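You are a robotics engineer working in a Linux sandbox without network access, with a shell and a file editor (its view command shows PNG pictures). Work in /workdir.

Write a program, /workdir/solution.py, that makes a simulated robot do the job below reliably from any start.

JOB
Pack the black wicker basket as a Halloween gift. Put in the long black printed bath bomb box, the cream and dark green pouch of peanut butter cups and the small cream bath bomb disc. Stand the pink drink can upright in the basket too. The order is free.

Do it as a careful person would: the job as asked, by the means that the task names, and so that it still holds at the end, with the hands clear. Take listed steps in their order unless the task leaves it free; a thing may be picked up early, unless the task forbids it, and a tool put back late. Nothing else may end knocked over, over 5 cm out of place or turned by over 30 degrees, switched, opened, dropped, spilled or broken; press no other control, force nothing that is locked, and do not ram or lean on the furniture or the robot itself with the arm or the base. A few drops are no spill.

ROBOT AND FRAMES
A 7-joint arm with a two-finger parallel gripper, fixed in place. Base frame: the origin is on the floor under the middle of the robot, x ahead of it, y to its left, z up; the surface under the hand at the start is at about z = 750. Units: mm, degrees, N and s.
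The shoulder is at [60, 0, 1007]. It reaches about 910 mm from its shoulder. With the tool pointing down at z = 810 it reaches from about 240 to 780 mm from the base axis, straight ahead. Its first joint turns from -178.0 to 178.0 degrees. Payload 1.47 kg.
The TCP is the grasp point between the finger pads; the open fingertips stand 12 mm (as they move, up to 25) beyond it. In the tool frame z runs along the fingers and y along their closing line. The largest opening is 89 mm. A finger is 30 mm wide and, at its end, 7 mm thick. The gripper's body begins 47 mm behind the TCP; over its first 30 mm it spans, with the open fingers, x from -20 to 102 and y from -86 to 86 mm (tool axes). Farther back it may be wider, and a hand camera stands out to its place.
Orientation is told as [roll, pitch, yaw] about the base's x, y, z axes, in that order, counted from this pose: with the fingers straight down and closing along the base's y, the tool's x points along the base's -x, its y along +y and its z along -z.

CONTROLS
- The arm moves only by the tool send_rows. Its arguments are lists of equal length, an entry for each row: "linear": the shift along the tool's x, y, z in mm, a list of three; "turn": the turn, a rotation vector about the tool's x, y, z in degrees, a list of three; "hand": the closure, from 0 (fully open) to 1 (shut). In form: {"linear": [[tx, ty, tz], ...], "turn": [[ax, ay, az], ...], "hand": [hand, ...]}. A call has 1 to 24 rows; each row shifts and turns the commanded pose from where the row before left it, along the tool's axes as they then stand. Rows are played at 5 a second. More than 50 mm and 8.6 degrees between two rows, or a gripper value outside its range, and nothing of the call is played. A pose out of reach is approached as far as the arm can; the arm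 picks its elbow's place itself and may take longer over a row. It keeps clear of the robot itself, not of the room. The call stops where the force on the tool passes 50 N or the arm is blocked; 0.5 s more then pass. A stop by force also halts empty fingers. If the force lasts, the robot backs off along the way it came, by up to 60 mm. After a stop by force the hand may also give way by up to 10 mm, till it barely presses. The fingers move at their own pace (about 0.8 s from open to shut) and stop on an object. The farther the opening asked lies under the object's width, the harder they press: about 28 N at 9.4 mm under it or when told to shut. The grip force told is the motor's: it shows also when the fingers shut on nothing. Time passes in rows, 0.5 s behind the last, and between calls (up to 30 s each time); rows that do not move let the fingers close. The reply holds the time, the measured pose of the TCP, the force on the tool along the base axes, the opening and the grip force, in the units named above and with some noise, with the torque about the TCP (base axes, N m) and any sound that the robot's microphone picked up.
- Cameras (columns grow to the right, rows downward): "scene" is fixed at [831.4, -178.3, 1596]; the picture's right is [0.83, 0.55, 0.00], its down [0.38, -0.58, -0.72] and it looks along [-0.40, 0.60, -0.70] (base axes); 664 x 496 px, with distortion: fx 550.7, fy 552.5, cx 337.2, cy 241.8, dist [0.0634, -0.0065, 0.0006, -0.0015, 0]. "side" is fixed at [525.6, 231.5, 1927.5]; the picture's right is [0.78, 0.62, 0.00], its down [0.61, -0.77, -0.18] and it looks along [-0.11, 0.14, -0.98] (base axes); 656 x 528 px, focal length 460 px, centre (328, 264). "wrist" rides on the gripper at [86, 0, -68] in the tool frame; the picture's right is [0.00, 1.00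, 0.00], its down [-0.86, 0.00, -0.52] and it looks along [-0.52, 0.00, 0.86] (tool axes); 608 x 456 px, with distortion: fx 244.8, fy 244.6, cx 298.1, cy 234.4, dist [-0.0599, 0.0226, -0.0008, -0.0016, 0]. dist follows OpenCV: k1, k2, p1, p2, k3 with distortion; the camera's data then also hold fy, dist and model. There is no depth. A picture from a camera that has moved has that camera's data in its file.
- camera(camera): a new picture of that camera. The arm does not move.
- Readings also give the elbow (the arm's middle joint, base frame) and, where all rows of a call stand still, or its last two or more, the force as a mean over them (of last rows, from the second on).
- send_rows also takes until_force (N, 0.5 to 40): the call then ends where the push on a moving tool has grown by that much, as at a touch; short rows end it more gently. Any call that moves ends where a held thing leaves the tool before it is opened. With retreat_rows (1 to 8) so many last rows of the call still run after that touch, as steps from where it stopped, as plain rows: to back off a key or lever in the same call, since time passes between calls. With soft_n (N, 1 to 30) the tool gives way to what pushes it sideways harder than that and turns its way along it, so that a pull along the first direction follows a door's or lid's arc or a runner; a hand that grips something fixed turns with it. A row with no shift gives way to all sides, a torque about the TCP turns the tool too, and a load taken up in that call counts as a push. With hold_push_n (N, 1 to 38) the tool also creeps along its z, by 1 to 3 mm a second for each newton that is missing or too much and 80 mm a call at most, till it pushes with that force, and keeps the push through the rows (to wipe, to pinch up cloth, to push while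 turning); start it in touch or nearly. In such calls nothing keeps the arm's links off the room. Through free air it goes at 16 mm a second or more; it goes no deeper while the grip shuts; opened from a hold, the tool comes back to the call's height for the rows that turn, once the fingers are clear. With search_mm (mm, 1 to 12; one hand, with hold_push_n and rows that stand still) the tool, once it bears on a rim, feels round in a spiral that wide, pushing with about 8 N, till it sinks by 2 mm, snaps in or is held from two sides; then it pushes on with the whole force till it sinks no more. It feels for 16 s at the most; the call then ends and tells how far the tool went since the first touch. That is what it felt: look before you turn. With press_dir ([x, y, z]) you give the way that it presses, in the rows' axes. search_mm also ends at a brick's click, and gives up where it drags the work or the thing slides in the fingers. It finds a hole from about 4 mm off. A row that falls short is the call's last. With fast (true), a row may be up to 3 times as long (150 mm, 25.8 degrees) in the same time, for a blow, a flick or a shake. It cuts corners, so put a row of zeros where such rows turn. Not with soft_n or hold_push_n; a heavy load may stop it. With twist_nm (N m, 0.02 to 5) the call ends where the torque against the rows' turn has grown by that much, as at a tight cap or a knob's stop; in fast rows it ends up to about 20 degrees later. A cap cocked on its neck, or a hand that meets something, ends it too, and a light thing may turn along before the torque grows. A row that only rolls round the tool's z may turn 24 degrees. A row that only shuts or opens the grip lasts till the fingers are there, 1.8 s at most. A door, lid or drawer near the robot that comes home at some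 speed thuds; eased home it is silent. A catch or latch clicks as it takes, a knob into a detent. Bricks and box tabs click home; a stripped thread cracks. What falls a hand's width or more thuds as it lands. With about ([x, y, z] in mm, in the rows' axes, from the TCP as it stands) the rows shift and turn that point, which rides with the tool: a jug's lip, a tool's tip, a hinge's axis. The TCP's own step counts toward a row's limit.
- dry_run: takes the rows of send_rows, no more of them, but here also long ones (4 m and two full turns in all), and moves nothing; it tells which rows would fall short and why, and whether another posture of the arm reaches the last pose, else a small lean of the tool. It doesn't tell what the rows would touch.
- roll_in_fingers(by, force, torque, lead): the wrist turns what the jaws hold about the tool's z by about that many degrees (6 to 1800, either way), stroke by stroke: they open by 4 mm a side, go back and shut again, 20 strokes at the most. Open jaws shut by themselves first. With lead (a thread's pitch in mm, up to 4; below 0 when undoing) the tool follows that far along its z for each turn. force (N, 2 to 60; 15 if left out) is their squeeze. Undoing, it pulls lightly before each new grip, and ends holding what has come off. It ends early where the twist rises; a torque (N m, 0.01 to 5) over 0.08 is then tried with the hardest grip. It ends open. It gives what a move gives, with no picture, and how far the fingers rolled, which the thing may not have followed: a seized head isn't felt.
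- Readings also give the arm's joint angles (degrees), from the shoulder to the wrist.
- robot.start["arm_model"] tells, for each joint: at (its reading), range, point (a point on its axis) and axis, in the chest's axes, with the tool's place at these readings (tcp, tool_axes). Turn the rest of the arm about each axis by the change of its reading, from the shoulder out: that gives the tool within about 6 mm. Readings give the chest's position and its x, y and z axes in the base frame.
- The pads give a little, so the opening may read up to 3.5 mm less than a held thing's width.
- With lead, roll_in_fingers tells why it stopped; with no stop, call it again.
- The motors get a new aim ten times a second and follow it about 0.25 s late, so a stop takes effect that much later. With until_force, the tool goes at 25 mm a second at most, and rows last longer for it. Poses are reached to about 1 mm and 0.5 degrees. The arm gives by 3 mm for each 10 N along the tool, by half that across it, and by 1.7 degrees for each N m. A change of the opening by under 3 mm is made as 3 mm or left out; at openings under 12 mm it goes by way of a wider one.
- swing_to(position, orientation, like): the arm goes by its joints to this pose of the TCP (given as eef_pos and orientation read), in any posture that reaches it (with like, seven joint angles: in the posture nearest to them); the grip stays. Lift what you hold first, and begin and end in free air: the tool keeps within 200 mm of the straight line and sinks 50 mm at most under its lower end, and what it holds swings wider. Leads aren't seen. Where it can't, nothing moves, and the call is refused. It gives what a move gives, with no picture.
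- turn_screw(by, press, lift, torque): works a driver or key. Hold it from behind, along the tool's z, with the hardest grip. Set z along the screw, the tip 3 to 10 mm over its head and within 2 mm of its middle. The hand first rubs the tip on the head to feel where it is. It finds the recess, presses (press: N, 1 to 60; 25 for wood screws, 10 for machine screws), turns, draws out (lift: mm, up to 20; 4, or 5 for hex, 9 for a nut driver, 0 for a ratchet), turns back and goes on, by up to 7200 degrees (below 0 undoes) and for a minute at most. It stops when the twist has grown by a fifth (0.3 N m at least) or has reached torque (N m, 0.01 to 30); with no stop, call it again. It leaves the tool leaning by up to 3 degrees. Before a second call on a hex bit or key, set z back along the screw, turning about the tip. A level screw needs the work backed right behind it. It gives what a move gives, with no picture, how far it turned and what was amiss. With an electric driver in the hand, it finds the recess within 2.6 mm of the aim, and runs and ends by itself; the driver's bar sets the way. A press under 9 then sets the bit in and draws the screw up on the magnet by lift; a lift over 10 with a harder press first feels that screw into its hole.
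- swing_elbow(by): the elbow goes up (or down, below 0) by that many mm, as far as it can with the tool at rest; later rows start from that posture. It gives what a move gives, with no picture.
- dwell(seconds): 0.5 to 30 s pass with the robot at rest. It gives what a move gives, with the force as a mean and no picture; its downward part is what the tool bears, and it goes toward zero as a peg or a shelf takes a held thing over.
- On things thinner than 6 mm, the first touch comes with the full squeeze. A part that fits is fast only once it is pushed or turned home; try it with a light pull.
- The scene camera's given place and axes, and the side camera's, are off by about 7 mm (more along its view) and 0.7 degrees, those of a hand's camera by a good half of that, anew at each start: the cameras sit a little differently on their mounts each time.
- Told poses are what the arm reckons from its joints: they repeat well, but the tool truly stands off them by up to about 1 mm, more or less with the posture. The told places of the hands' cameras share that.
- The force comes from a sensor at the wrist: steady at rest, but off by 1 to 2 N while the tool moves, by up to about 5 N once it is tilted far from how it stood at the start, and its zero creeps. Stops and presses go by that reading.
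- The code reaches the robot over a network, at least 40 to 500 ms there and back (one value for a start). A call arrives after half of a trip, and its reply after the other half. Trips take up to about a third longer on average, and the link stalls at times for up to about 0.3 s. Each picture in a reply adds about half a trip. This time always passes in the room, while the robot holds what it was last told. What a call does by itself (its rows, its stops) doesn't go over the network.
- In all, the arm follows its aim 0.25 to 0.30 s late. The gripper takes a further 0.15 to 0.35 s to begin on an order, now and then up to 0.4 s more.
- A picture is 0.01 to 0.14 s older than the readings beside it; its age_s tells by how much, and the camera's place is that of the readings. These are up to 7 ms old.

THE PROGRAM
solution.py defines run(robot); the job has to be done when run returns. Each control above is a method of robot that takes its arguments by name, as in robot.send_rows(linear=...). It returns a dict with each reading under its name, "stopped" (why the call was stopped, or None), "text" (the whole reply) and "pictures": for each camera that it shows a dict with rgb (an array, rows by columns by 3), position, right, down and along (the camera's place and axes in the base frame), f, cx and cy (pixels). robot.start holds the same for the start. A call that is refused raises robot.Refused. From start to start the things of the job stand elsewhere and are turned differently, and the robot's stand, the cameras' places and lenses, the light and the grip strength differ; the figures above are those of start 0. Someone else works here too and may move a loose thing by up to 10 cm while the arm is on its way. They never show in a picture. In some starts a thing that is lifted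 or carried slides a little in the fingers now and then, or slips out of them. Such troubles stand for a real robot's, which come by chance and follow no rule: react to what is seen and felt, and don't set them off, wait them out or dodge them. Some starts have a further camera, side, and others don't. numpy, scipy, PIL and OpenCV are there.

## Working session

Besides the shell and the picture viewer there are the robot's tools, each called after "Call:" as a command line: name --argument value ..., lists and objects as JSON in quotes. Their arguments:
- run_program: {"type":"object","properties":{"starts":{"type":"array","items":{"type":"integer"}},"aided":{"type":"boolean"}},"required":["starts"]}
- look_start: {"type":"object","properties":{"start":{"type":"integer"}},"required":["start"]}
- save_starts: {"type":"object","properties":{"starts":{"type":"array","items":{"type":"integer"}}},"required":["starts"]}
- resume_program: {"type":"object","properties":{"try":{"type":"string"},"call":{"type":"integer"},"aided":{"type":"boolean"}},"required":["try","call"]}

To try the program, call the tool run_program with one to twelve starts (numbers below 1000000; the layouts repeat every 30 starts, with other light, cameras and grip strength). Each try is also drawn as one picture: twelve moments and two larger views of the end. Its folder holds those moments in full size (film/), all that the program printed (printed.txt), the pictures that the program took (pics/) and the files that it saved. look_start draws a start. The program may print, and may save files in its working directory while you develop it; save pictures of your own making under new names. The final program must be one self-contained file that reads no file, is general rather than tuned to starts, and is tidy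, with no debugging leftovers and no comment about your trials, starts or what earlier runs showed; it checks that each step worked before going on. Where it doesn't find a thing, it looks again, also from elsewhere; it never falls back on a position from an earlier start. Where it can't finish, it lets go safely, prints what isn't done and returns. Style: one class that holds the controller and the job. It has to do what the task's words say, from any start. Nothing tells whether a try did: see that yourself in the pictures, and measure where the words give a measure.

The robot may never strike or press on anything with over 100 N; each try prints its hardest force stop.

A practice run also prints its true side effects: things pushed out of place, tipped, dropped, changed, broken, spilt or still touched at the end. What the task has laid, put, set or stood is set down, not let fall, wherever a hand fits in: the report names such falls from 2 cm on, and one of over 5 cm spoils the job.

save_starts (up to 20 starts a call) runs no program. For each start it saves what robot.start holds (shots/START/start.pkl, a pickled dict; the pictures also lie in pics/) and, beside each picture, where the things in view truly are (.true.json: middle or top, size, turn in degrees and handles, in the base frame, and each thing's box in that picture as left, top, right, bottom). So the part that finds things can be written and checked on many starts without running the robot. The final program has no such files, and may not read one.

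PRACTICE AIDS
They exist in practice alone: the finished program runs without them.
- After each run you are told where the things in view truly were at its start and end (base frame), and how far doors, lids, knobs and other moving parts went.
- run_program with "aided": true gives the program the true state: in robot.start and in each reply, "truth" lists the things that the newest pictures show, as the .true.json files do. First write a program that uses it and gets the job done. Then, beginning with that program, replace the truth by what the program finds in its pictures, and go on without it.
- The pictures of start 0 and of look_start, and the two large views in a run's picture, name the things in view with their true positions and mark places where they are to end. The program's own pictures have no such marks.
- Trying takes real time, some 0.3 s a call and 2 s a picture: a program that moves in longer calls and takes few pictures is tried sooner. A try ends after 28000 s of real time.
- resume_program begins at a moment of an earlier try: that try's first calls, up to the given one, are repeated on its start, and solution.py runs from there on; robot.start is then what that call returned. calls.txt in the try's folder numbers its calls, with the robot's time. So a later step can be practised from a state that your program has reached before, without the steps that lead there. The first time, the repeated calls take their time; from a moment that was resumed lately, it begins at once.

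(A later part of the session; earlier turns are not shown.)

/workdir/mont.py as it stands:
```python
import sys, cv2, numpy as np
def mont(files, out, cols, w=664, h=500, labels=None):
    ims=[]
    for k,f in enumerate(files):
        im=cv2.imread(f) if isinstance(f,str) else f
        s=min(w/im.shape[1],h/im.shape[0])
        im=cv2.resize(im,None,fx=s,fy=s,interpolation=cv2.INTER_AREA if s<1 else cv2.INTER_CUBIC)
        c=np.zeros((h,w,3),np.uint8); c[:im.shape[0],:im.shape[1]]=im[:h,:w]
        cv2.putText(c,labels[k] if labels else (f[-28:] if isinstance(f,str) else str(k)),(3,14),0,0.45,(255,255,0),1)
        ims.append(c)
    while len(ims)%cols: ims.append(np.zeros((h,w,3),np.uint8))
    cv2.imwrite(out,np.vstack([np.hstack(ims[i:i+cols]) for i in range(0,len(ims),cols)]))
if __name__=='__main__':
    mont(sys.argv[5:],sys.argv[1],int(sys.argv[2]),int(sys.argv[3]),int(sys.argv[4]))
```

Call:
run_program --starts '[0]' --aided true

```text
start 0: the program ran to its end; ended at 29 s after 20 calls; force stops 0; side effects: none; picture: runs/003_start0/film.png
truly, at the start (base frame, mm): black bath bomb box middle [653.0, 571.0, 804.0], turned -157.0 degrees; boo basket middle [449.0, 350.0, 846.0], turned 135.0 degrees; pouch of peanut butter cups middle [696.0, 200.0, 847.0], turned 36.0 degrees; drink can middle [434.0, 744.0, 807.0], turned 10.0 degrees; basket top [449.0, 350.0, 756.0], turned 135.0 degrees; bath bomb disc middle [130.0, 675.0, 773.0], turned 111.0 degrees
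truly, at the end (base frame, mm): black bath bomb box middle [653.0, 571.0, 804.0], turned -157.0 degrees; boo basket middle [449.0, 350.0, 846.0], turned 135.0 degrees; pouch of peanut butter cups middle [696.0, 200.0, 847.0], turned 36.0 degrees; drink can middle [434.0, 744.0, 807.0], turned 10.0 degrees; basket top [449.0, 350.0, 756.0], turned 135.0 degrees; bath bomb disc middle [130.0, 675.0, 773.0], turned 111.0 degrees; ink pad lid middle [687.0, -34.0, 753.0], turned to 180.0 degrees (shut 0.0, open 180.0); ink pad middle [738.0, 17.0, 757.0], turned 135.0 degrees; boo stamp middle [774.0, -88.0, 786.0], turned 145.0 degrees
truly, parts that move: bath bomb box flap turns from 0 (shut) to 150 (open) degrees: 0 at the start, 0 to 0 on the way, 0 at the end; ink pad lid turns from 0 (shut) to 180 (open) degrees: 180 at the start, 180 to 180 on the way, 180 at the end
yaw': 111.0, 'tilt': 0, 'foot_top_z': [750.0, 797.0]}, {'name': 'boo stamp', 'centre': [774.0, -88.0, 786.0], 'size': [52.0, 32.0, 72.0], 'yaw': 145.0, 'tilt': 0, 'foot_top_z': [750.0, 822.0]}, {'name': 'ink pad', 'centre': [738.0, 17.0, 757.0], 'size': [110.0, 71.0, 14.0], 'yaw': 135.0, 'tilt': 0, 'foot_top_z': [750.0, 764.0]}, {'name': 'ink pad lid', 'centre': [687.0, -34.0, 753.0], 'handles': [[663.0, -58.0, 756.0]], 'moves': 'turns', 'axis': [0.71, -0.71, 0.0], 'pivot': [713.0, -8.0, 760.0], 'now': 180.0, 'shut_open': [0.0, 180.0]}], 'pictures': {}}
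2.9690120220184326 None t: 25.6
eef_pos: [606.0, -0.4, 1146.1]
orientation: [-0.1, 20.2, -179.8]
force: [-0.3, 0.0, 0.1]
ft_torque: [0.0, -0.03, -0.01]
opening: 44.1
grasp_force: 0.0
joint angles: [0.2, -2.1, -0.3, 96.7, 0.2, 65.2, -0.3]
elbow: [102.1, -0.0, 1302.0]
joints allow a turn about the tool's z of: [170.0, -170.0]
chest position: [-0.2, -0.0, 1007.0]
chest axes: [[1.0, 0.0, 0.0], [0.0, 1.0, 0.0], [0.0, 0.0, 1.0]] ['stopped', 'text', 't', 'eef_pos', 'orientation', 'force', 'ft_torque', 'opening', 'grasp_force', 'joint angles', 'elbow', "joints allow a turn about the tool's z of", 'chest position', 'chest axes', 'truth', 'pictures']

2.3761606216430664 None t: 27.4
eef_pos: [606.1, -0.2, 1146.3]
orientation: [0.0, 20.2, -179.8]
force: [-0.3, 0.1, 0.2]
mean force: [-0.17, 0.11, 0.11]
ft_torque: [-0.01, -0.04, -0.01]
opening: 0.0
grasp_force: 22.5
joint angles: [0.2, -2.1, -0.3, 96.7, 0.1, 65.2, -0.3]
elbow: [102.1, -0.0, 1302.0]
joints allow a turn about the tool's z of: [170.0, -170.0]
chest position: [-0.2, -0.0, 1007.0]
chest axes: [[1.0, 0.0, 0.0], [0.0, 1.0, 0.0], [0.0, 0.0, 1.0]] ['stopped', 'text', 't', 'eef_pos', 'orientation', 'force', 'mean force', 'ft_torque', 'opening', 'grasp_force', 'joint angles', 'elbow', "joints allow a turn about the tool's z of", 'chest position', 'chest axes', 'truth', 'pictures']

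1.2090463638305664 None t: 28.8
eef_pos: [606.1, -0.2, 1146.3]
orientation: [0.0, 20.2, -179.8]
force: [-0.2, 0.1, 0.2]
mean force: [-0.17, 0.11, 0.13]
ft_torque: [-0.02, -0.02, -0.01]
opening: 0.0
grasp_force: 23.1
joint angles: [0.2, -2.1, -0.3, 96.7, 0.1, 65.2, -0.3]
elbow: [102.1, -0.0, 1302.0]
chest position: [-0.2, -0.0, 1007.0]
chest axes: [[1.0, 0.0, 0.0], [0.0, 1.0, 0.0], [0.0, 0.0, 1.0]] ['stopped', 'text', 't', 'eef_pos', 'orientation', 'force', 'mean force', 'ft_torque', 'opening', 'grasp_force', 'joint angles', 'elbow', 'chest position', 'chest axes', 'truth', 'pictures']
```

```bash
cd /workdir; ls runs/003_start0 runs/003_start0/pics runs/003_start0/film; cat runs/003_start0/calls.txt | cut -c1-200; grep -v "^chest\|^force\|^ft_\|^grasp\|^opening\|^$" runs/003_start0/printed.txt | cut -c1-700 | sed -n '2,22p;70,110p' | cut -c1-500; python3 mont.py v/a.png 3 608 456 runs/003_start0/pics/*wrist.png
```

```text
runs/003_start0:
calls.txt
film
film.png
pics
printed.txt
solution.py

runs/003_start0/film:
00_0s.png
01_0s.png
02_6s.png
03_6s.png
04_14s.png
05_14s.png
06_19s.png
07_19s.png
08_26s.png
09_26s.png
10_29s.png
11_29s.png

runs/003_start0/pics:
000_scene.json
000_scene.png
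000_side.json
000_side.png
000_wrist.json
000_wrist.png
002_wrist.json
002_wrist.png
005_wrist.json
005_wrist.png
007_wrist.json
007_wrist.png
009_wrist.json
009_wrist.png
012_wrist.json
012_wrist.png
014_wrist.json
014_wrist.png
017_wrist.json
017_wrist.png
019_wrist.json
019_wrist.png
1 3.5 s swing_to
2 3.9 s camera
3 6.0 s swing_to
4 6.3 s camera
5 8.3 s swing_to
6 8.6 s camera
7 10.6 s swing_to
8 10.9 s camera
9 13.6 s swing_to
10 13.9 s camera
11 17.0 s swing_to
12 17.3 s camera
13 19.2 s swing_to
14 19.6 s camera
15 22.1 s swing_to
16 22.4 s camera
17 22.9 s dry_run
18 25.6 s send_rows
19 27.4 s send_rows
20 28.8 s dwell
3.387190341949463 None t: 3.5
eef_pos: [259.7, -346.6, 1229.9]
orientation: [-0.2, 30.1, 120.1]
joint angles: [-58.0, -33.4, -1.4, 115.3, -0.9, 68.0, 0.6]
elbow: [-3.0, 99.0, 1279.9]
1.4068701267242432 ['wrist'] taken ['stopped', 'text', 'taken', 'truth', 'pictures']
1.9568841457366943 None t: 6.0
eef_pos: [436.4, -136.3, 1230.0]
orientation: [0.2, 30.1, 160.0]
joint angles: [-19.4, -33.4, -0.2, 115.3, -0.5, 68.0, 0.5]
elbow: [-51.2, 39.1, 1279.9]
1.8282911777496338 ['wrist'] taken ['stopped', 'text', 'taken', 'truth', 'pictures']
1.9335522651672363 None t: 8.3
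eef_pos: [435.7, 137.9, 1229.6]
orientation: [0.0, 29.8, -159.9]
joint angles: [19.2, -33.2, 0.6, 115.0, 0.5, 68.4, -0.3]
elbow: [-49.8, -37.8, 1281.0]
1.2853186130523682 ['wrist'] taken ['stopped', 'text', 'taken', 'truth', 'pictures']
1.8957462310791016 None t: 10.6
eef_pos: [259.8, 346.5, 1230.1]
orientation: [0.0, 30.0, -119.9]
```

View /workdir/v/a.png

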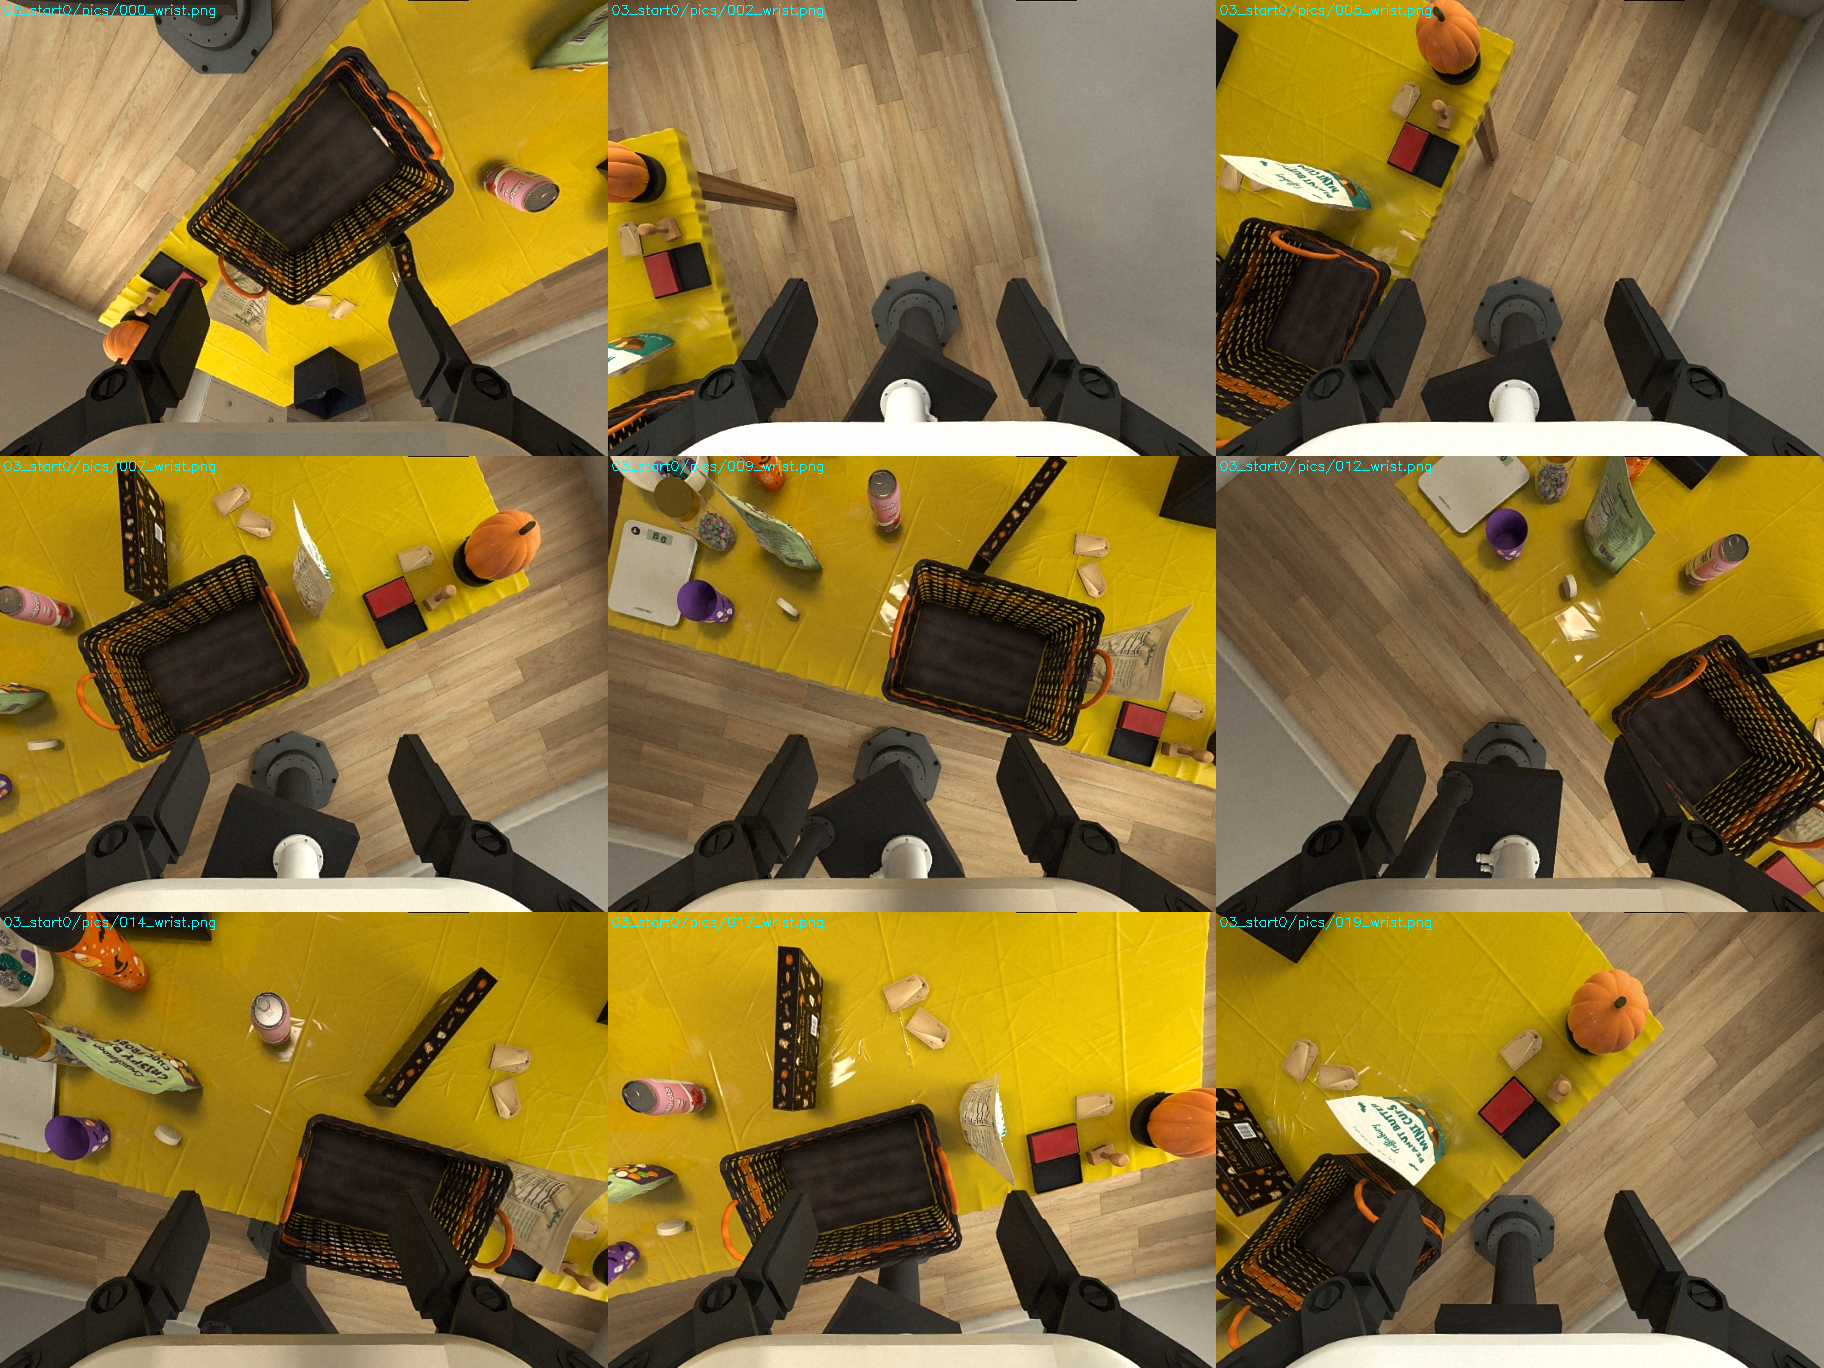

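```bash
cd /workdir; grep -n "^{" runs/003_start0/printed.txt | cut -c1-600; cat > lib.py <<'E'
import json, glob, pickle, numpy as np, cv2
from scipy.spatial.transform import Rotation as Ro
np.set_printoptions(precision=2,suppress=True,linewidth=200)
def loadpic(png):
    d=json.load(open(png[:-4]+'.json'))
    d={k:(np.array(v) if isinstance(v,list) else v) for k,v in d.items()}
    d['rgb']=cv2.imread(png)[:,:,::-1].copy()
    return d
def proj(p,X):
    X=np.asarray(X,float).reshape(-1,3)-p['position']
    z=X@p['along']; x=X@p['right']/z; y=X@p['down']/z
    k1,k2,p1,p2,k3=p.get('dist',np.zeros(5))
    r2=x*x+y*y; g=1+k1*r2+k2*r2*r2
    return np.c_[p['f']*(x*g+2*p1*x*y+p2*(r2+2*x*x))+p['cx'],p.get('fy',p['f'])*(y*g+p1*(r2+2*y*y)+2*p2*x*y)+p['cy']]
def ray(p,u,v):
    K=np.array([[p['f'],0,p['cx']],[0,p.get('fy',p['f']),p['cy']],[0,0,1]])
    x,y=cv2.undistortPoints(np.array([[[u,v]]],float),K,np.array(p.get('dist',np.zeros(5)),float))[0,0]
    d=p['right']*x+p['down']*y+p['along']; return d/np.linalg.norm(d)
def truth(i):
    th={}
    for f in glob.glob(f'/workdir/shots/{i%30}/pics/*.true.json'):
        for t in json.load(open(f))['things']: th[t['name']]=t
    return th
E
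python3 - <<'E'
from lib import *
from mont import mont
ims=[]
for f,box in [('shots/6/pics/000_scene.png',(200,190,480,400)),('shots/5/pics/000_scene.png',(180,320,340,490)),('shots/8/pics/000_wrist.png',(100,260,260,456)),('runs/003_start0/pics/007_wrist.png',(250,20,380,180)),('shots/7/pics/000_scene.png',(230,120,430,330)),('shots/7/pics/000_scene.png',(280,330,420,460))]:
    im=cv2.imread(f); ims.append(im[box[1]:box[3],box[0]:box[2]])
mont(ims,'v/a.png',3,600,500)
E
```

```text
114:{'stopped': None, 'text': 'would fall short: row 1, 2 (row 1: the arm is stretched; short by 64.0 mm and 0.0 degrees; no clear posture reaches the last pose from here)', 'would fall short': 'row 1, 2 (row 1: the arm is stretched; short by 64.0 mm and 0.0 degrees; no clear posture reaches the last pose from here)', 'truth': [{'name': 'black bath bomb box', 'centre': [653.0, 571.0, 804.0], 'size': [252.0, 36.0, 108.0], 'yaw': -157.0, 'tilt': 0, 'foot_top_z': [750.0, 857.0]}, {'name': 'boo basket', 'centre': [449.0, 350.0, 846.0], 'size': [374.0, 270.0, 193.0], 'yaw': 135.0, 'tilt': 0, 'foot_
```

View /workdir/v/a.png

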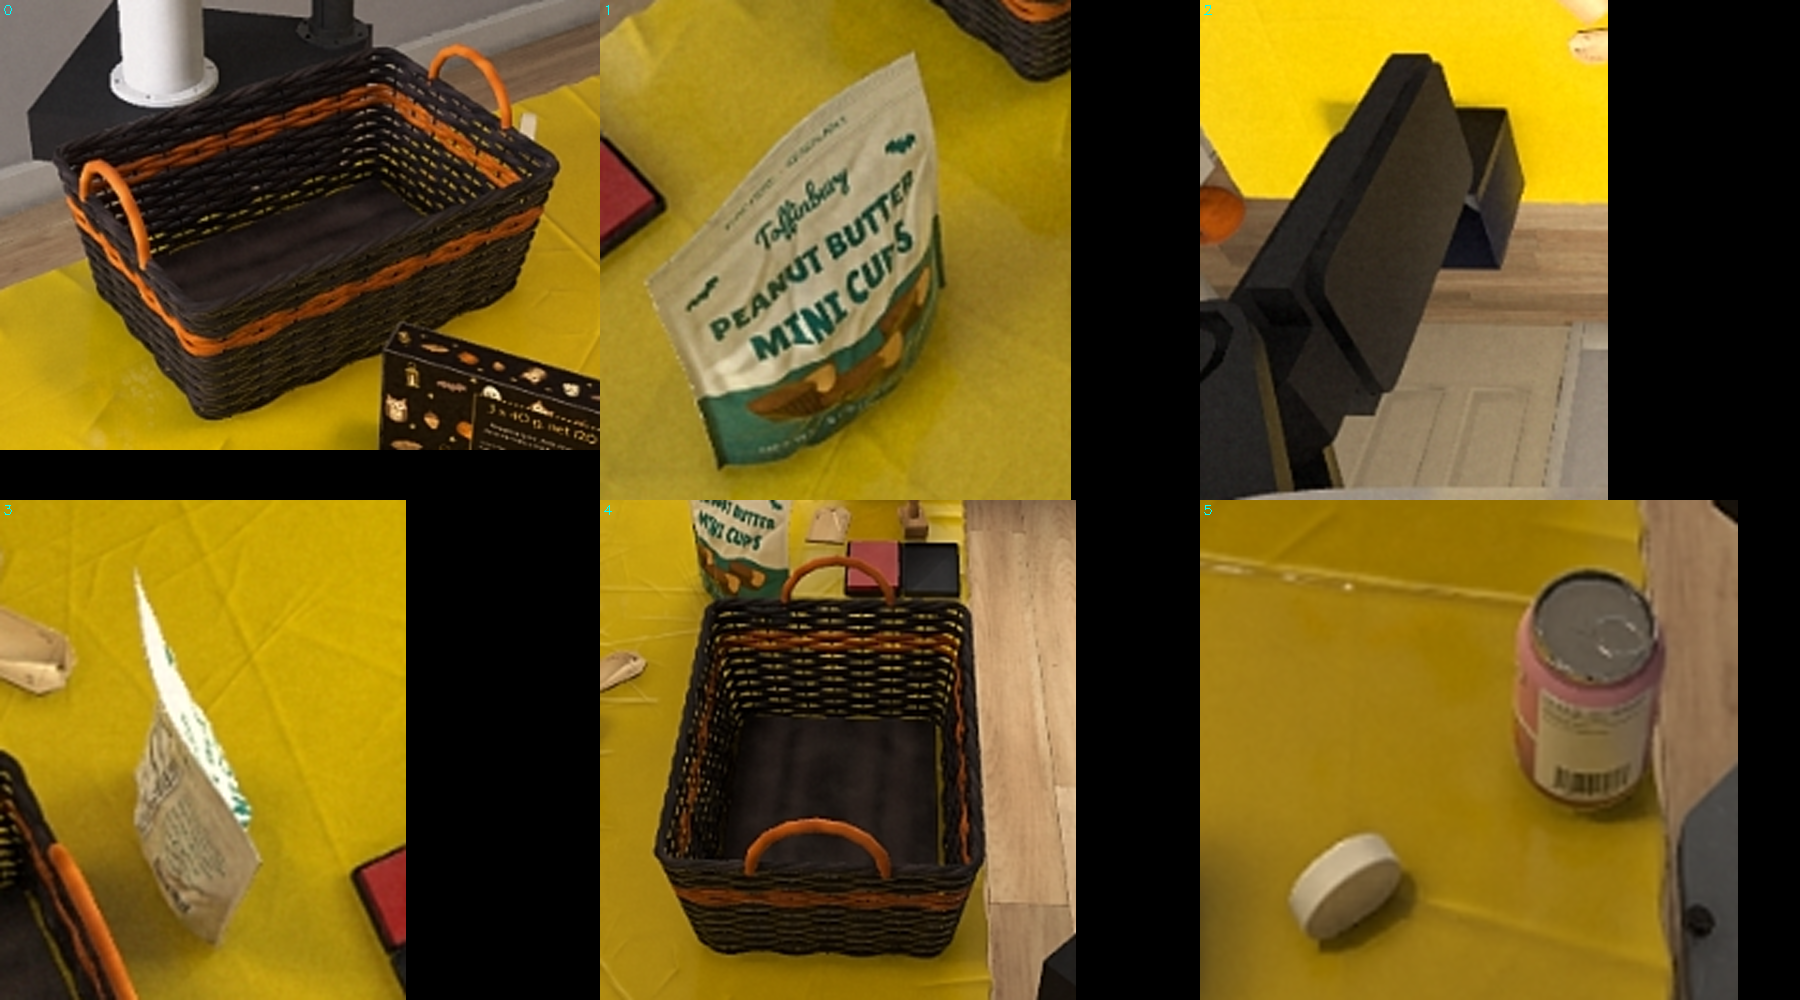

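```bash
cd /workdir; cat > solution.py <<'E'
import numpy as np, time, pickle
from scipy.spatial.transform import Rotation as Ro
R0=np.diag([-1.,1,-1])
def Rz(a): return Ro.from_euler('z',a,degrees=True).as_matrix()
def Ry(a): return Ro.from_euler('y',a,degrees=True).as_matrix()
def rpy(R): return Ro.from_matrix(R@R0).as_euler('xyz',degrees=True).tolist()
def run(robot):
    th={}
    def upd(r):
        for t in r['truth']: th[t['name']]=t
    upd(robot.start)
    log=[]
    def view(az,r,z,tilt,tag,yaw=0):
        R=Rz(az+yaw)@Ry(-tilt)@Rz(180)@R0
        p=[60+r*np.cos(np.radians(az)),r*np.sin(np.radians(az)),z]
        try:
            a=robot.swing_to(position=p,orientation=rpy(R),like=[az,0,0,90,0,60,0])
        except robot.Refused as e:
            print('refused',tag,e); return
        c=robot.camera(camera='wrist'); upd(c)
        log.append((tag,{k:v for k,v in a.items() if k not in('truth','pictures')},c['truth']))
    az0=th['boo basket']['yaw']-90
    for d in (-60,-20,20,60): view(az0+d,450,1230,33,'s')
    for d in (51,17,-17,-51): view(az0+d,660,1190,28,'s')
    for n in ['bath bomb disc','drink can','black bath bomb box','pouch of peanut butter cups']:
        c=th[n]['centre']; az=np.degrees(np.arctan2(c[1],c[0]-60)); r=np.hypot(c[0]-60,c[1])
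        if n=='bath bomb disc': view(az,min(r,700),1170,20,n)
        view(az,min(r-60,700),1040,25,n)
    pickle.dump((log,th),open('log.pkl','wb'))
E
```

```text
(no output)
```

Call:
run_program --starts '[1,2,3,5,8,9,11,12,13,15,21,29]' --aided true

```text
start 1: the program ran to its end; ended at 38 s after 26 calls; force stops 0; side effects: none; picture: runs/004_start1/film.png
truly, at the start (base frame, mm): black bath bomb box middle [706.0, -207.0, 804.0], turned 104.0 degrees; boo basket middle [465.0, -170.0, 846.0], turned 90.0 degrees; pouch of peanut butter cups middle [616.0, -646.0, 847.0], turned 56.0 degrees; drink can middle [716.0, 159.0, 807.0], turned -104.0 degrees; basket top [465.0, -170.0, 756.0], turned 90.0 degrees; bath bomb disc middle [582.0, 158.0, 773.0], turned -148.0 degrees
truly, at the end (base frame, mm): black bath bomb box middle [706.0, -207.0, 804.0], turned 104.0 degrees; boo basket middle [465.0, -170.0, 846.0], turned 90.0 degrees; pouch of peanut butter cups middle [616.0, -646.0, 847.0], turned 56.0 degrees; drink can middle [716.0, 159.0, 807.0], turned -104.0 degrees; basket top [465.0, -170.0, 756.0], turned 90.0 degrees; bath bomb disc middle [582.0, 158.0, 773.0], turned -148.0 degrees; ink pad middle [434.0, -610.0, 757.0], turned 90.0 degrees; ink pad lid middle [362.0, -610.0, 753.0], turned to 180.0 degrees (shut 0.0, open 180.0); wooden gift tag middle [495.0, -715.0, 752.0], turned 84.0 degrees; boo stamp middle [385.0, -710.0, 786.0], turned 100.0 degrees; wooden gift tag middle [730.0, -400.0, 752.0], turned 40.0 degrees; pumpkin lamp middle [425.0, -850.0, 824.0], turned 90.0 degrees; pumpkin lamp button middle [487.0, -850.0, 761.0], slid to -0.0 (shut 0.0, open 2.0); wooden gift tag middle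 [810.0, -375.0, 752.0], turned 98.0 degrees
truly, parts that move: bath bomb box flap turns from 0 (shut) to 150 (open) degrees: 0 at the start, 0 to 0 on the way, 0 at the end; ink pad lid turns from 0 (shut) to 180 (open) degrees: 180 at the start, 180 to 180 on the way, 180 at the end; pumpkin lamp button slides from 0 (shut) to 2 (open) mm: -0 at the start, -0 to -0 on the way, -0 at the end

start 2: the program ran to its end; ended at 27 s after 26 calls; force stops 0; side effects: none; picture: runs/004_start2/film.png
truly, at the start (base frame, mm): black bath bomb box middle [578.0, 571.0, 804.0], turned -24.0 degrees; boo basket middle [449.0, 279.0, 846.0], turned 135.0 degrees; pouch of peanut butter cups middle [735.0, 137.0, 847.0], turned -53.0 degrees; drink can middle [185.0, 515.0, 807.0], turned 11.0 degrees; basket top [449.0, 279.0, 756.0], turned 135.0 degrees; bath bomb disc middle [158.0, 415.0, 773.0], turned 162.0 degrees
truly, at the end (base frame, mm): black bath bomb box middle [578.0, 571.0, 804.0], turned -24.0 degrees; boo basket middle [449.0, 279.0, 846.0], turned 135.0 degrees; pouch of peanut butter cups middle [735.0, 137.0, 847.0], turned -53.0 degrees; drink can middle [185.0, 515.0, 807.0], turned 11.0 degrees; basket top [449.0, 279.0, 756.0], turned 135.0 degrees; bath bomb disc middle [158.0, 415.0, 773.0], turned 162.0 degrees; ink pad middle [738.0, -54.0, 757.0], turned 135.0 degrees; wooden gift tag middle [799.0, 304.0, 752.0], turned 85.0 degrees; ink pad lid middle [687.0, -105.0, 753.0], turned to 180.0 degrees (shut 0.0, open 180.0); wooden gift tag middle [856.0, -85.0, 752.0], turned 129.0 degrees; boo stamp middle [774.0, -159.0, 786.0], turned 145.0 degrees; wooden gift tag middle [838.0, 378.0, 752.0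], turned 143.0 degrees
truly, parts that move: bath bomb box flap turns from 0 (shut) to 150 (open) degrees: 0 at the start, 0 to 0 on the way, 0 at the end; ink pad lid turns from 0 (shut) to 180 (open) degrees: 180 at the start, 180 to 180 on the way, 180 at the end

start 3: the program ran to its end; ended at 29 s after 26 calls; force stops 0; side effects: none; picture: runs/004_start3/film.png
truly, at the start (base frame, mm): black bath bomb box middle [829.0, 120.0, 804.0], turned 1.0 degrees; boo basket middle [415.0, 80.0, 846.0], turned 90.0 degrees; pouch of peanut butter cups middle [606.0, -325.0, 847.0], turned 108.0 degrees; drink can middle [714.0, 397.0, 807.0], turned 4.0 degrees; basket top [415.0, 80.0, 756.0], turned 90.0 degrees; bath bomb disc middle [362.0, 546.0, 773.0], turned -9.0 degrees
truly, at the end (base frame, mm): black bath bomb box middle [829.0, 120.0, 804.0], turned 1.0 degrees; boo basket middle [415.0, 80.0, 846.0], turned 90.0 degrees; pouch of peanut butter cups middle [606.0, -325.0, 847.0], turned 108.0 degrees; drink can middle [714.0, 397.0, 807.0], turned 4.0 degrees; basket top [415.0, 80.0, 756.0], turned 90.0 degrees; bath bomb disc middle [362.0, 546.0, 773.0], turned -9.0 degrees; ink pad middle [384.0, -360.0, 757.0], turned 90.0 degrees; wooden gift tag middle [680.0, -150.0, 752.0], turned 40.0 degrees; wooden gift tag middle [445.0, -465.0, 752.0], turned 84.0 degrees; ink pad lid middle [312.0, -360.0, 753.0], turned to 180.0 degrees (shut 0.0, open 180.0); boo stamp middle [335.0, -460.0, 786.0], turned 100.0 degrees; wooden gift tag middle [760.0, -125.0, 752.0], turned 98.0 degrees; pumpkin lamp middle [375.0, -600.0, 824.0], turned 90.0 degrees; pumpkin lamp button middle [437.0, -600.0, 761.0], slid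 to -0.0 (shut 0.0, open 2.0)
truly, parts that move: pumpkin lamp button slides from 0 (shut) to 2 (open) mm: -0 at the start, -0 to -0 on the way, -0 at the end; bath bomb box flap turns from 0 (shut) to 150 (open) degrees: 0 at the start, 0 to 0 on the way, 0 at the end; ink pad lid turns from 0 (shut) to 180 (open) degrees: 180 at the start, 180 to 180 on the way, 180 at the end

start 5: the program ran to its end; ended at 42 s after 26 calls; force stops 0; side effects: none; picture: runs/004_start5/film.png
truly, at the start (base frame, mm): black bath bomb box middle [434.0, 668.0, 804.0], turned -83.0 degrees; boo basket middle [414.0, 315.0, 846.0], turned 135.0 degrees; pouch of peanut butter cups middle [797.0, 160.0, 847.0], turned 131.0 degrees; drink can middle [91.0, 470.0, 807.0], turned 123.0 degrees; basket top [414.0, 315.0, 756.0], turned 135.0 degrees; bath bomb disc middle [127.0, 608.0, 773.0], turned 163.0 degrees
truly, at the end (base frame, mm): black bath bomb box middle [434.0, 668.0, 804.0], turned -83.0 degrees; boo basket middle [414.0, 315.0, 846.0], turned 135.0 degrees; pouch of peanut butter cups middle [797.0, 160.0, 847.0], turned 131.0 degrees; drink can middle [91.0, 470.0, 807.0], turned 123.0 degrees; basket top [414.0, 315.0, 756.0], turned 135.0 degrees; bath bomb disc middle [127.0, 608.0, 773.0], turned 163.0 degrees; ink pad middle [703.0, -18.0, 757.0], turned 135.0 degrees; wooden gift tag middle [764.0, 339.0, 752.0], turned 85.0 degrees; wooden gift tag middle [820.0, -50.0, 752.0], turned 129.0 degrees; ink pad lid middle [652.0, -69.0, 753.0], turned to 180.0 degrees (shut 0.0, open 180.0); boo stamp middle [739.0, -124.0, 786.0], turned 145.0 degrees; wooden gift tag middle [803.0, 414.0, 752.0], turned 143.0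 degrees; pumpkin lamp middle [866.0, -194.0, 824.0], turned 135.0 degrees; pumpkin lamp button middle [910.0, -151.0, 761.0], slid to -0.0 (shut 0.0, open 2.0)
truly, parts that move: bath bomb box flap turns from 0 (shut) to 150 (open) degrees: 0 at the start, 0 to 0 on the way, 0 at the end; ink pad lid turns from 0 (shut) to 180 (open) degrees: 180 at the start, 180 to 180 on the way, 180 at the end; pumpkin lamp button slides from 0 (shut) to 2 (open) mm: -0 at the start, -0 to -0 on the way, -0 at the end

start 8: the program ran to its end; ended at 32 s after 26 calls; force stops 0; side effects: none; picture: runs/004_start8/film.png
truly, at the start (base frame, mm): black bath bomb box middle [790.0, -140.0, 804.0], turned 37.0 degrees; boo basket middle [415.0, -120.0, 846.0], turned 90.0 degrees; pouch of peanut butter cups middle [384.0, -402.0, 847.0], turned 171.0 degrees; drink can middle [394.0, 344.0, 807.0], turned -123.0 degrees; basket top [415.0, -120.0, 756.0], turned 90.0 degrees; bath bomb disc middle [337.0, 226.0, 773.0], turned 41.0 degrees
truly, at the end (base frame, mm): black bath bomb box middle [790.0, -140.0, 804.0], turned 37.0 degrees; boo basket middle [415.0, -120.0, 846.0], turned 90.0 degrees; pouch of peanut butter cups middle [384.0, -402.0, 847.0], turned 171.0 degrees; drink can middle [394.0, 344.0, 807.0], turned -123.0 degrees; basket top [415.0, -120.0, 756.0], turned 90.0 degrees; bath bomb disc middle [337.0, 226.0, 773.0], turned 41.0 degrees; ink pad middle [384.0, -560.0, 757.0], turned 90.0 degrees; ink pad lid middle [312.0, -560.0, 753.0], turned to 180.0 degrees (shut 0.0, open 180.0); boo stamp middle [335.0, -660.0, 786.0], turned 100.0 degrees; wooden gift tag middle [445.0, -665.0, 752.0], turned 84.0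 degrees; wooden gift tag middle [680.0, -350.0, 752.0], turned 40.0 degrees
truly, parts that move: bath bomb box flap turns from 0 (shut) to 150 (open) degrees: 0 at the start, 0 to 0 on the way, 0 at the end; ink pad lid turns from 0 (shut) to 180 (open) degrees: 180 at the start, 180 to 180 on the way, 180 at the end

start 9: the program ran to its end; ended at 39 s after 26 calls; force stops 0; side effects: none; picture: runs/004_start9/film.png
truly, at the start (base frame, mm): black bath bomb box middle [657.0, -483.0, 804.0], turned 49.0 degrees; boo basket middle [350.0, -237.0, 846.0], turned 45.0 degrees; pouch of peanut butter cups middle [184.0, -627.0, 847.0], turned 175.0 degrees; drink can middle [711.0, -135.0, 807.0], turned 10.0 degrees; basket top [350.0, -237.0, 756.0], turned 45.0 degrees; bath bomb disc middle [466.0, 22.0, 773.0], turned 152.0 degrees
truly, at the end (base frame, mm): black bath bomb box middle [657.0, -483.0, 804.0], turned 49.0 degrees; boo basket middle [350.0, -237.0, 846.0], turned 45.0 degrees; pouch of peanut butter cups middle [184.0, -627.0, 847.0], turned 175.0 degrees; drink can middle [711.0, -135.0, 807.0], turned 10.0 degrees; basket top [350.0, -237.0, 756.0], turned 45.0 degrees; bath bomb disc middle [466.0, 22.0, 773.0], turned 152.0 degrees; ink pad middle [17.0, -526.0, 757.0], turned 45.0 degrees; wooden gift tag middle [-14.0, -643.0, 752.0], turned 39.0 degrees; wooden gift tag middle [375.0, -587.0, 752.0], turned -5.0 degrees; ink pad lid middle [-34.0, -475.0, 753.0], turned to 180.0 degrees (shut 0.0, open 180.0); boo stamp middle [-89.0, -562.0, 786.0], turned 55.0 degrees; wooden gift tag middle [449.0, -626.0, 752.0], turned 53.0 degrees; pumpkin lamp middle [-159.0, -689.0, 824.0], turned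 45.0 degrees; pumpkin lamp button middle [-116.0, -733.0, 761.0], slid to -0.0 (shut 0.0, open 2.0)
truly, parts that move: bath bomb box flap turns from 0 (shut) to 150 (open) degrees: 0 at the start, 0 to 0 on the way, 0 at the end; pumpkin lamp button slides from 0 (shut) to 2 (open) mm: -0 at the start, -0 to -0 on the way, -0 at the end; ink pad lid turns from 0 (shut) to 180 (open) degrees: 180 at the start, 180 to 180 on the way, 180 at the end

start 11: the program ran to its end; ended at 34 s after 26 calls; force stops 0; side effects: none; picture: runs/004_start11/film.png
truly, at the start (base frame, mm): black bath bomb box middle [637.0, -456.0, 804.0], turned 132.0 degrees; boo basket middle [279.0, -308.0, 846.0], turned 45.0 degrees; pouch of peanut butter cups middle [99.0, -744.0, 847.0], turned 135.0 degrees; drink can middle [551.0, -214.0, 807.0], turned -14.0 degrees; basket top [279.0, -308.0, 756.0], turned 45.0 degrees; bath bomb disc middle [523.0, 51.0, 773.0], turned 76.0 degrees
truly, at the end (base frame, mm): black bath bomb box middle [637.0, -456.0, 804.0], turned 132.0 degrees; boo basket middle [279.0, -308.0, 846.0], turned 45.0 degrees; pouch of peanut butter cups middle [99.0, -744.0, 847.0], turned 135.0 degrees; drink can middle [551.0, -214.0, 807.0], turned -14.0 degrees; basket top [279.0, -308.0, 756.0], turned 45.0 degrees; bath bomb disc middle [523.0, 51.0, 773.0], turned 76.0 degrees; ink pad middle [-54.0, -597.0, 757.0], turned 45.0 degrees; wooden gift tag middle [-85.0, -714.0, 752.0], turned 39.0 degrees; wooden gift tag middle [304.0, -658.0, 752.0], turned -5.0 degrees; boo stamp middle [-159.0, -633.0, 786.0], turned 55.0 degrees; ink pad lid middle [-105.0, -546.0, 753.0], turned to 180.0 degrees (shut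 0.0, open 180.0); wooden gift tag middle [378.0, -697.0, 752.0], turned 53.0 degrees; pumpkin lamp middle [-230.0, -760.0, 824.0], turned 45.0 degrees; pumpkin lamp button middle [-186.0, -804.0, 761.0], slid to -0.0 (shut 0.0, open 2.0)
truly, parts that move: bath bomb box flap turns from 0 (shut) to 150 (open) degrees: 0 at the start, 0 to 0 on the way, 0 at the end; ink pad lid turns from 0 (shut) to 180 (open) degrees: 180 at the start, 180 to 180 on the way, 180 at the end; pumpkin lamp button slides from 0 (shut) to 2 (open) mm: -0 at the start, -0 to -0 on the way, -0 at the end

start 12: the program ran to its end; ended at 34 s after 26 calls; force stops 0; side effects: none; picture: runs/004_start12/film.png
truly, at the start (base frame, mm): black bath bomb box middle [547.0, 596.0, 804.0], turned -164.0 degrees; boo basket middle [484.0, 244.0, 846.0], turned 135.0 degrees; pouch of peanut butter cups middle [793.0, 127.0, 847.0], turned 171.0 degrees; drink can middle [300.0, 505.0, 807.0], turned 69.0 degrees; basket top [484.0, 244.0, 756.0], turned 135.0 degrees; bath bomb disc middle [269.0, 378.0, 773.0], turned 136.0 degrees
truly, at the end (base frame, mm): black bath bomb box middle [547.0, 596.0, 804.0], turned -164.0 degrees; boo basket middle [484.0, 244.0, 846.0], turned 135.0 degrees; pouch of peanut butter cups middle [793.0, 127.0, 847.0], turned 171.0 degrees; drink can middle [300.0, 505.0, 807.0], turned 69.0 degrees; basket top [484.0, 244.0, 756.0], turned 135.0 degrees; bath bomb disc middle [269.0, 378.0, 773.0], turned 136.0 degrees; wooden gift tag middle [834.0, 269.0, 752.0], turned 85.0 degrees; ink pad middle [774.0, -89.0, 757.0], turned 135.0 degrees; ink pad lid middle [723.0, -140.0, 753.0], turned to 180.0 degrees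 (shut 0.0, open 180.0); wooden gift tag middle [873.0, 343.0, 752.0], turned 143.0 degrees; wooden gift tag middle [891.0, -120.0, 752.0], turned 129.0 degrees; boo stamp middle [810.0, -194.0, 786.0], turned 145.0 degrees
truly, parts that move: bath bomb box flap turns from 0 (shut) to 150 (open) degrees: 0 at the start, 0 to 0 on the way, 0 at the end; ink pad lid turns from 0 (shut) to 180 (open) degrees: 180 at the start, 180 to 180 on the way, 180 at the end

start 13: the program ran to its end; ended at 33 s after 26 calls; force stops 0; side effects: none; picture: runs/004_start13/film.png
truly, at the start (base frame, mm): black bath bomb box middle [843.0, -163.0, 804.0], turned -14.0 degrees; boo basket middle [515.0, -70.0, 846.0], turned 90.0 degrees; pouch of peanut butter cups middle [576.0, -316.0, 847.0], turned 174.0 degrees; drink can middle [762.0, 232.0, 807.0], turned 173.0 degrees; basket top [515.0, -70.0, 756.0], turned 90.0 degrees; bath bomb disc middle [438.0, 402.0, 773.0], turned 180.0 degrees
truly, at the end (base frame, mm): black bath bomb box middle [843.0, -163.0, 804.0], turned -14.0 degrees; boo basket middle [515.0, -70.0, 846.0], turned 90.0 degrees; pouch of peanut butter cups middle [576.0, -316.0, 847.0], turned 174.0 degrees; drink can middle [762.0, 232.0, 807.0], turned 173.0 degrees; basket top [515.0, -70.0, 756.0], turned 90.0 degrees; bath bomb disc middle [438.0, 402.0, 773.0], turned 180.0 degrees; ink pad middle [484.0, -510.0, 757.0], turned 90.0 degrees; ink pad lid middle [412.0, -510.0, 753.0], turned to 180.0 degrees (shut 0.0, open 180.0); wooden gift tag middle [780.0, -300.0, 752.0], turned 40.0 degrees; boo stamp middle [435.0, -610.0, 786.0], turned 100.0 degrees; wooden gift tag middle [545.0, -615.0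, 752.0], turned 84.0 degrees; wooden gift tag middle [860.0, -275.0, 752.0], turned 98.0 degrees
truly, parts that move: ink pad lid turns from 0 (shut) to 180 (open) degrees: 180 at the start, 180 to 180 on the way, 180 at the end; bath bomb box flap turns from 0 (shut) to 150 (open) degrees: 0 at the start, 0 to 0 on the way, 0 at the end

start 15: the program ran to its end; ended at 31 s after 26 calls; force stops 0; side effects: none; picture: runs/004_start15/film.png
truly, at the start (base frame, mm): black bath bomb box middle [576.0, -562.0, 804.0], turned -114.0 degrees; boo basket middle [279.0, -308.0, 846.0], turned 45.0 degrees; pouch of peanut butter cups middle [127.0, -750.0, 847.0], turned 95.0 degrees; drink can middle [467.0, 6.0, 807.0], turned 123.0 degrees; basket top [279.0, -308.0, 756.0], turned 45.0 degrees; bath bomb disc middle [414.0, -62.0, 773.0], turned -154.0 degrees
truly, at the end (base frame, mm): black bath bomb box middle [576.0, -562.0, 804.0], turned -114.0 degrees; boo basket middle [279.0, -308.0, 846.0], turned 45.0 degrees; pouch of peanut butter cups middle [127.0, -750.0, 847.0], turned 95.0 degrees; drink can middle [467.0, 6.0, 807.0], turned 123.0 degrees; basket top [279.0, -308.0, 756.0], turned 45.0 degrees; bath bomb disc middle [414.0, -62.0, 773.0], turned -154.0 degrees; wooden gift tag middle [304.0, -658.0, 752.0], turned -5.0 degrees; ink pad middle [-54.0, -597.0, 757.0], turned 45.0 degrees; wooden gift tag middle [-85.0, -714.0, 752.0], turned 39.0 degrees; wooden gift tag middle [378.0, -697.0, 752.0], turned 53.0 degrees; boo stamp middle [-159.0, -633.0, 786.0], turned 55.0 degrees; ink pad lid middle [-105.0, -546.0, 753.0], turned to 180.0 degrees (shut 0.0, open 180.0); pumpkin lamp middle [-230.0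, -760.0, 824.0], turned 45.0 degrees; pumpkin lamp button middle [-186.0, -804.0, 761.0], slid to -0.0 (shut 0.0, open 2.0); jar candle middle [304.0, -997.0, 799.0], turned 53.0 degrees; navy gift box middle [353.0, -990.0, 816.0], turned 45.0 degrees
truly, parts that move: bath bomb box flap turns from 0 (shut) to 150 (open) degrees: 0 at the start, 0 to 0 on the way, 0 at the end; ink pad lid turns from 0 (shut) to 180 (open) degrees: 180 at the start, 180 to 180 on the way, 180 at the end; pumpkin lamp button slides from 0 (shut) to 2 (open) mm: -0 at the start, -0 to -0 on the way, -0 at the end

start 21: the program ran to its end; ended at 36 s after 26 calls; force stops 0; side effects: none; picture: runs/004_start21/film.png
truly, at the start (base frame, mm): black bath bomb box middle [628.0, -604.0, 804.0], turned -179.0 degrees; boo basket middle [350.0, -449.0, 846.0], turned 45.0 degrees; pouch of peanut butter cups middle [211.0, -751.0, 847.0], turned 53.0 degrees; drink can middle [641.0, -365.0, 807.0], turned -158.0 degrees; basket top [350.0, -449.0, 756.0], turned 45.0 degrees; bath bomb disc middle [566.0, -144.0, 773.0], turned 177.0 degrees
truly, at the end (base frame, mm): black bath bomb box middle [628.0, -604.0, 804.0], turned -179.0 degrees; boo basket middle [350.0, -449.0, 846.0], turned 45.0 degrees; pouch of peanut butter cups middle [211.0, -751.0, 847.0], turned 53.0 degrees; drink can middle [641.0, -365.0, 807.0], turned -158.0 degrees; basket top [350.0, -449.0, 756.0], turned 45.0 degrees; bath bomb disc middle [566.0, -144.0, 773.0], turned 177.0 degrees; ink pad middle [17.0, -738.0, 757.0], turned 45.0 degrees; wooden gift tag middle [375.0, -799.0, 752.0], turned -5.0 degrees; ink pad lid middle [-34.0, -687.0, 753.0],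 turned to 180.0 degrees (shut 0.0, open 180.0); bath bomb box flap middle [501.0, -607.0, 803.0], turned to 0.0 degrees (shut 0.0, open 150.0); wooden gift tag middle [-14.0, -856.0, 752.0], turned 39.0 degrees; boo stamp middle [-89.0, -774.0, 786.0], turned 55.0 degrees; wooden gift tag middle [449.0, -838.0, 752.0], turned 53.0 degrees
truly, parts that move: bath bomb box flap turns from 0 (shut) to 150 (open) degrees: 0 at the start, 0 to 0 on the way, 0 at the end; ink pad lid turns from 0 (shut) to 180 (open) degrees: 180 at the start, 180 to 180 on the way, 180 at the end

start 29: the program ran to its end; ended at 33 s after 26 calls; force stops 0; side effects: none; picture: runs/004_start29/film.png
truly, at the start (base frame, mm): black bath bomb box middle [801.0, 169.0, 804.0], turned -42.0 degrees; boo basket middle [415.0, 80.0, 846.0], turned 90.0 degrees; pouch of peanut butter cups middle [528.0, -421.0, 847.0], turned 98.0 degrees; drink can middle [304.0, 322.0, 807.0], turned -3.0 degrees; basket top [415.0, 80.0, 756.0], turned 90.0 degrees; bath bomb disc middle [517.0, 405.0, 773.0], turned 39.0 degrees
truly, at the end (base frame, mm): black bath bomb box middle [801.0, 169.0, 804.0], turned -42.0 degrees; boo basket middle [415.0, 80.0, 846.0], turned 90.0 degrees; pouch of peanut butter cups middle [528.0, -421.0, 847.0], turned 98.0 degrees; drink can middle [304.0, 322.0, 807.0], turned -3.0 degrees; basket top [415.0, 80.0, 756.0], turned 90.0 degrees; bath bomb disc middle [517.0, 405.0, 773.0], turned 39.0 degrees; ink pad middle [384.0, -360.0, 757.0], turned 90.0 degrees; wooden gift tag middle [445.0, -465.0, 752.0], turned 84.0 degrees; boo stamp middle [335.0, -460.0, 786.0], turned 100.0 degrees; ink pad lid middle [312.0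, -360.0, 753.0], turned to 180.0 degrees (shut 0.0, open 180.0); pumpkin lamp middle [375.0, -600.0, 824.0], turned 90.0 degrees; pumpkin lamp button middle [437.0, -600.0, 761.0], slid to -0.0 (shut 0.0, open 2.0); wooden gift tag middle [680.0, -150.0, 752.0], turned 40.0 degrees
truly, parts that move: bath bomb box flap turns from 0 (shut) to 150 (open) degrees: 0 at the start, 0 to 0 on the way, 0 at the end; ink pad lid turns from 0 (shut) to 180 (open) degrees: 180 at the start, 180 to 180 on the way, 180 at the end; pumpkin lamp button slides from 0 (shut) to 2 (open) mm: -0 at the start, -0 to -0 on the way, -0 at the end
```

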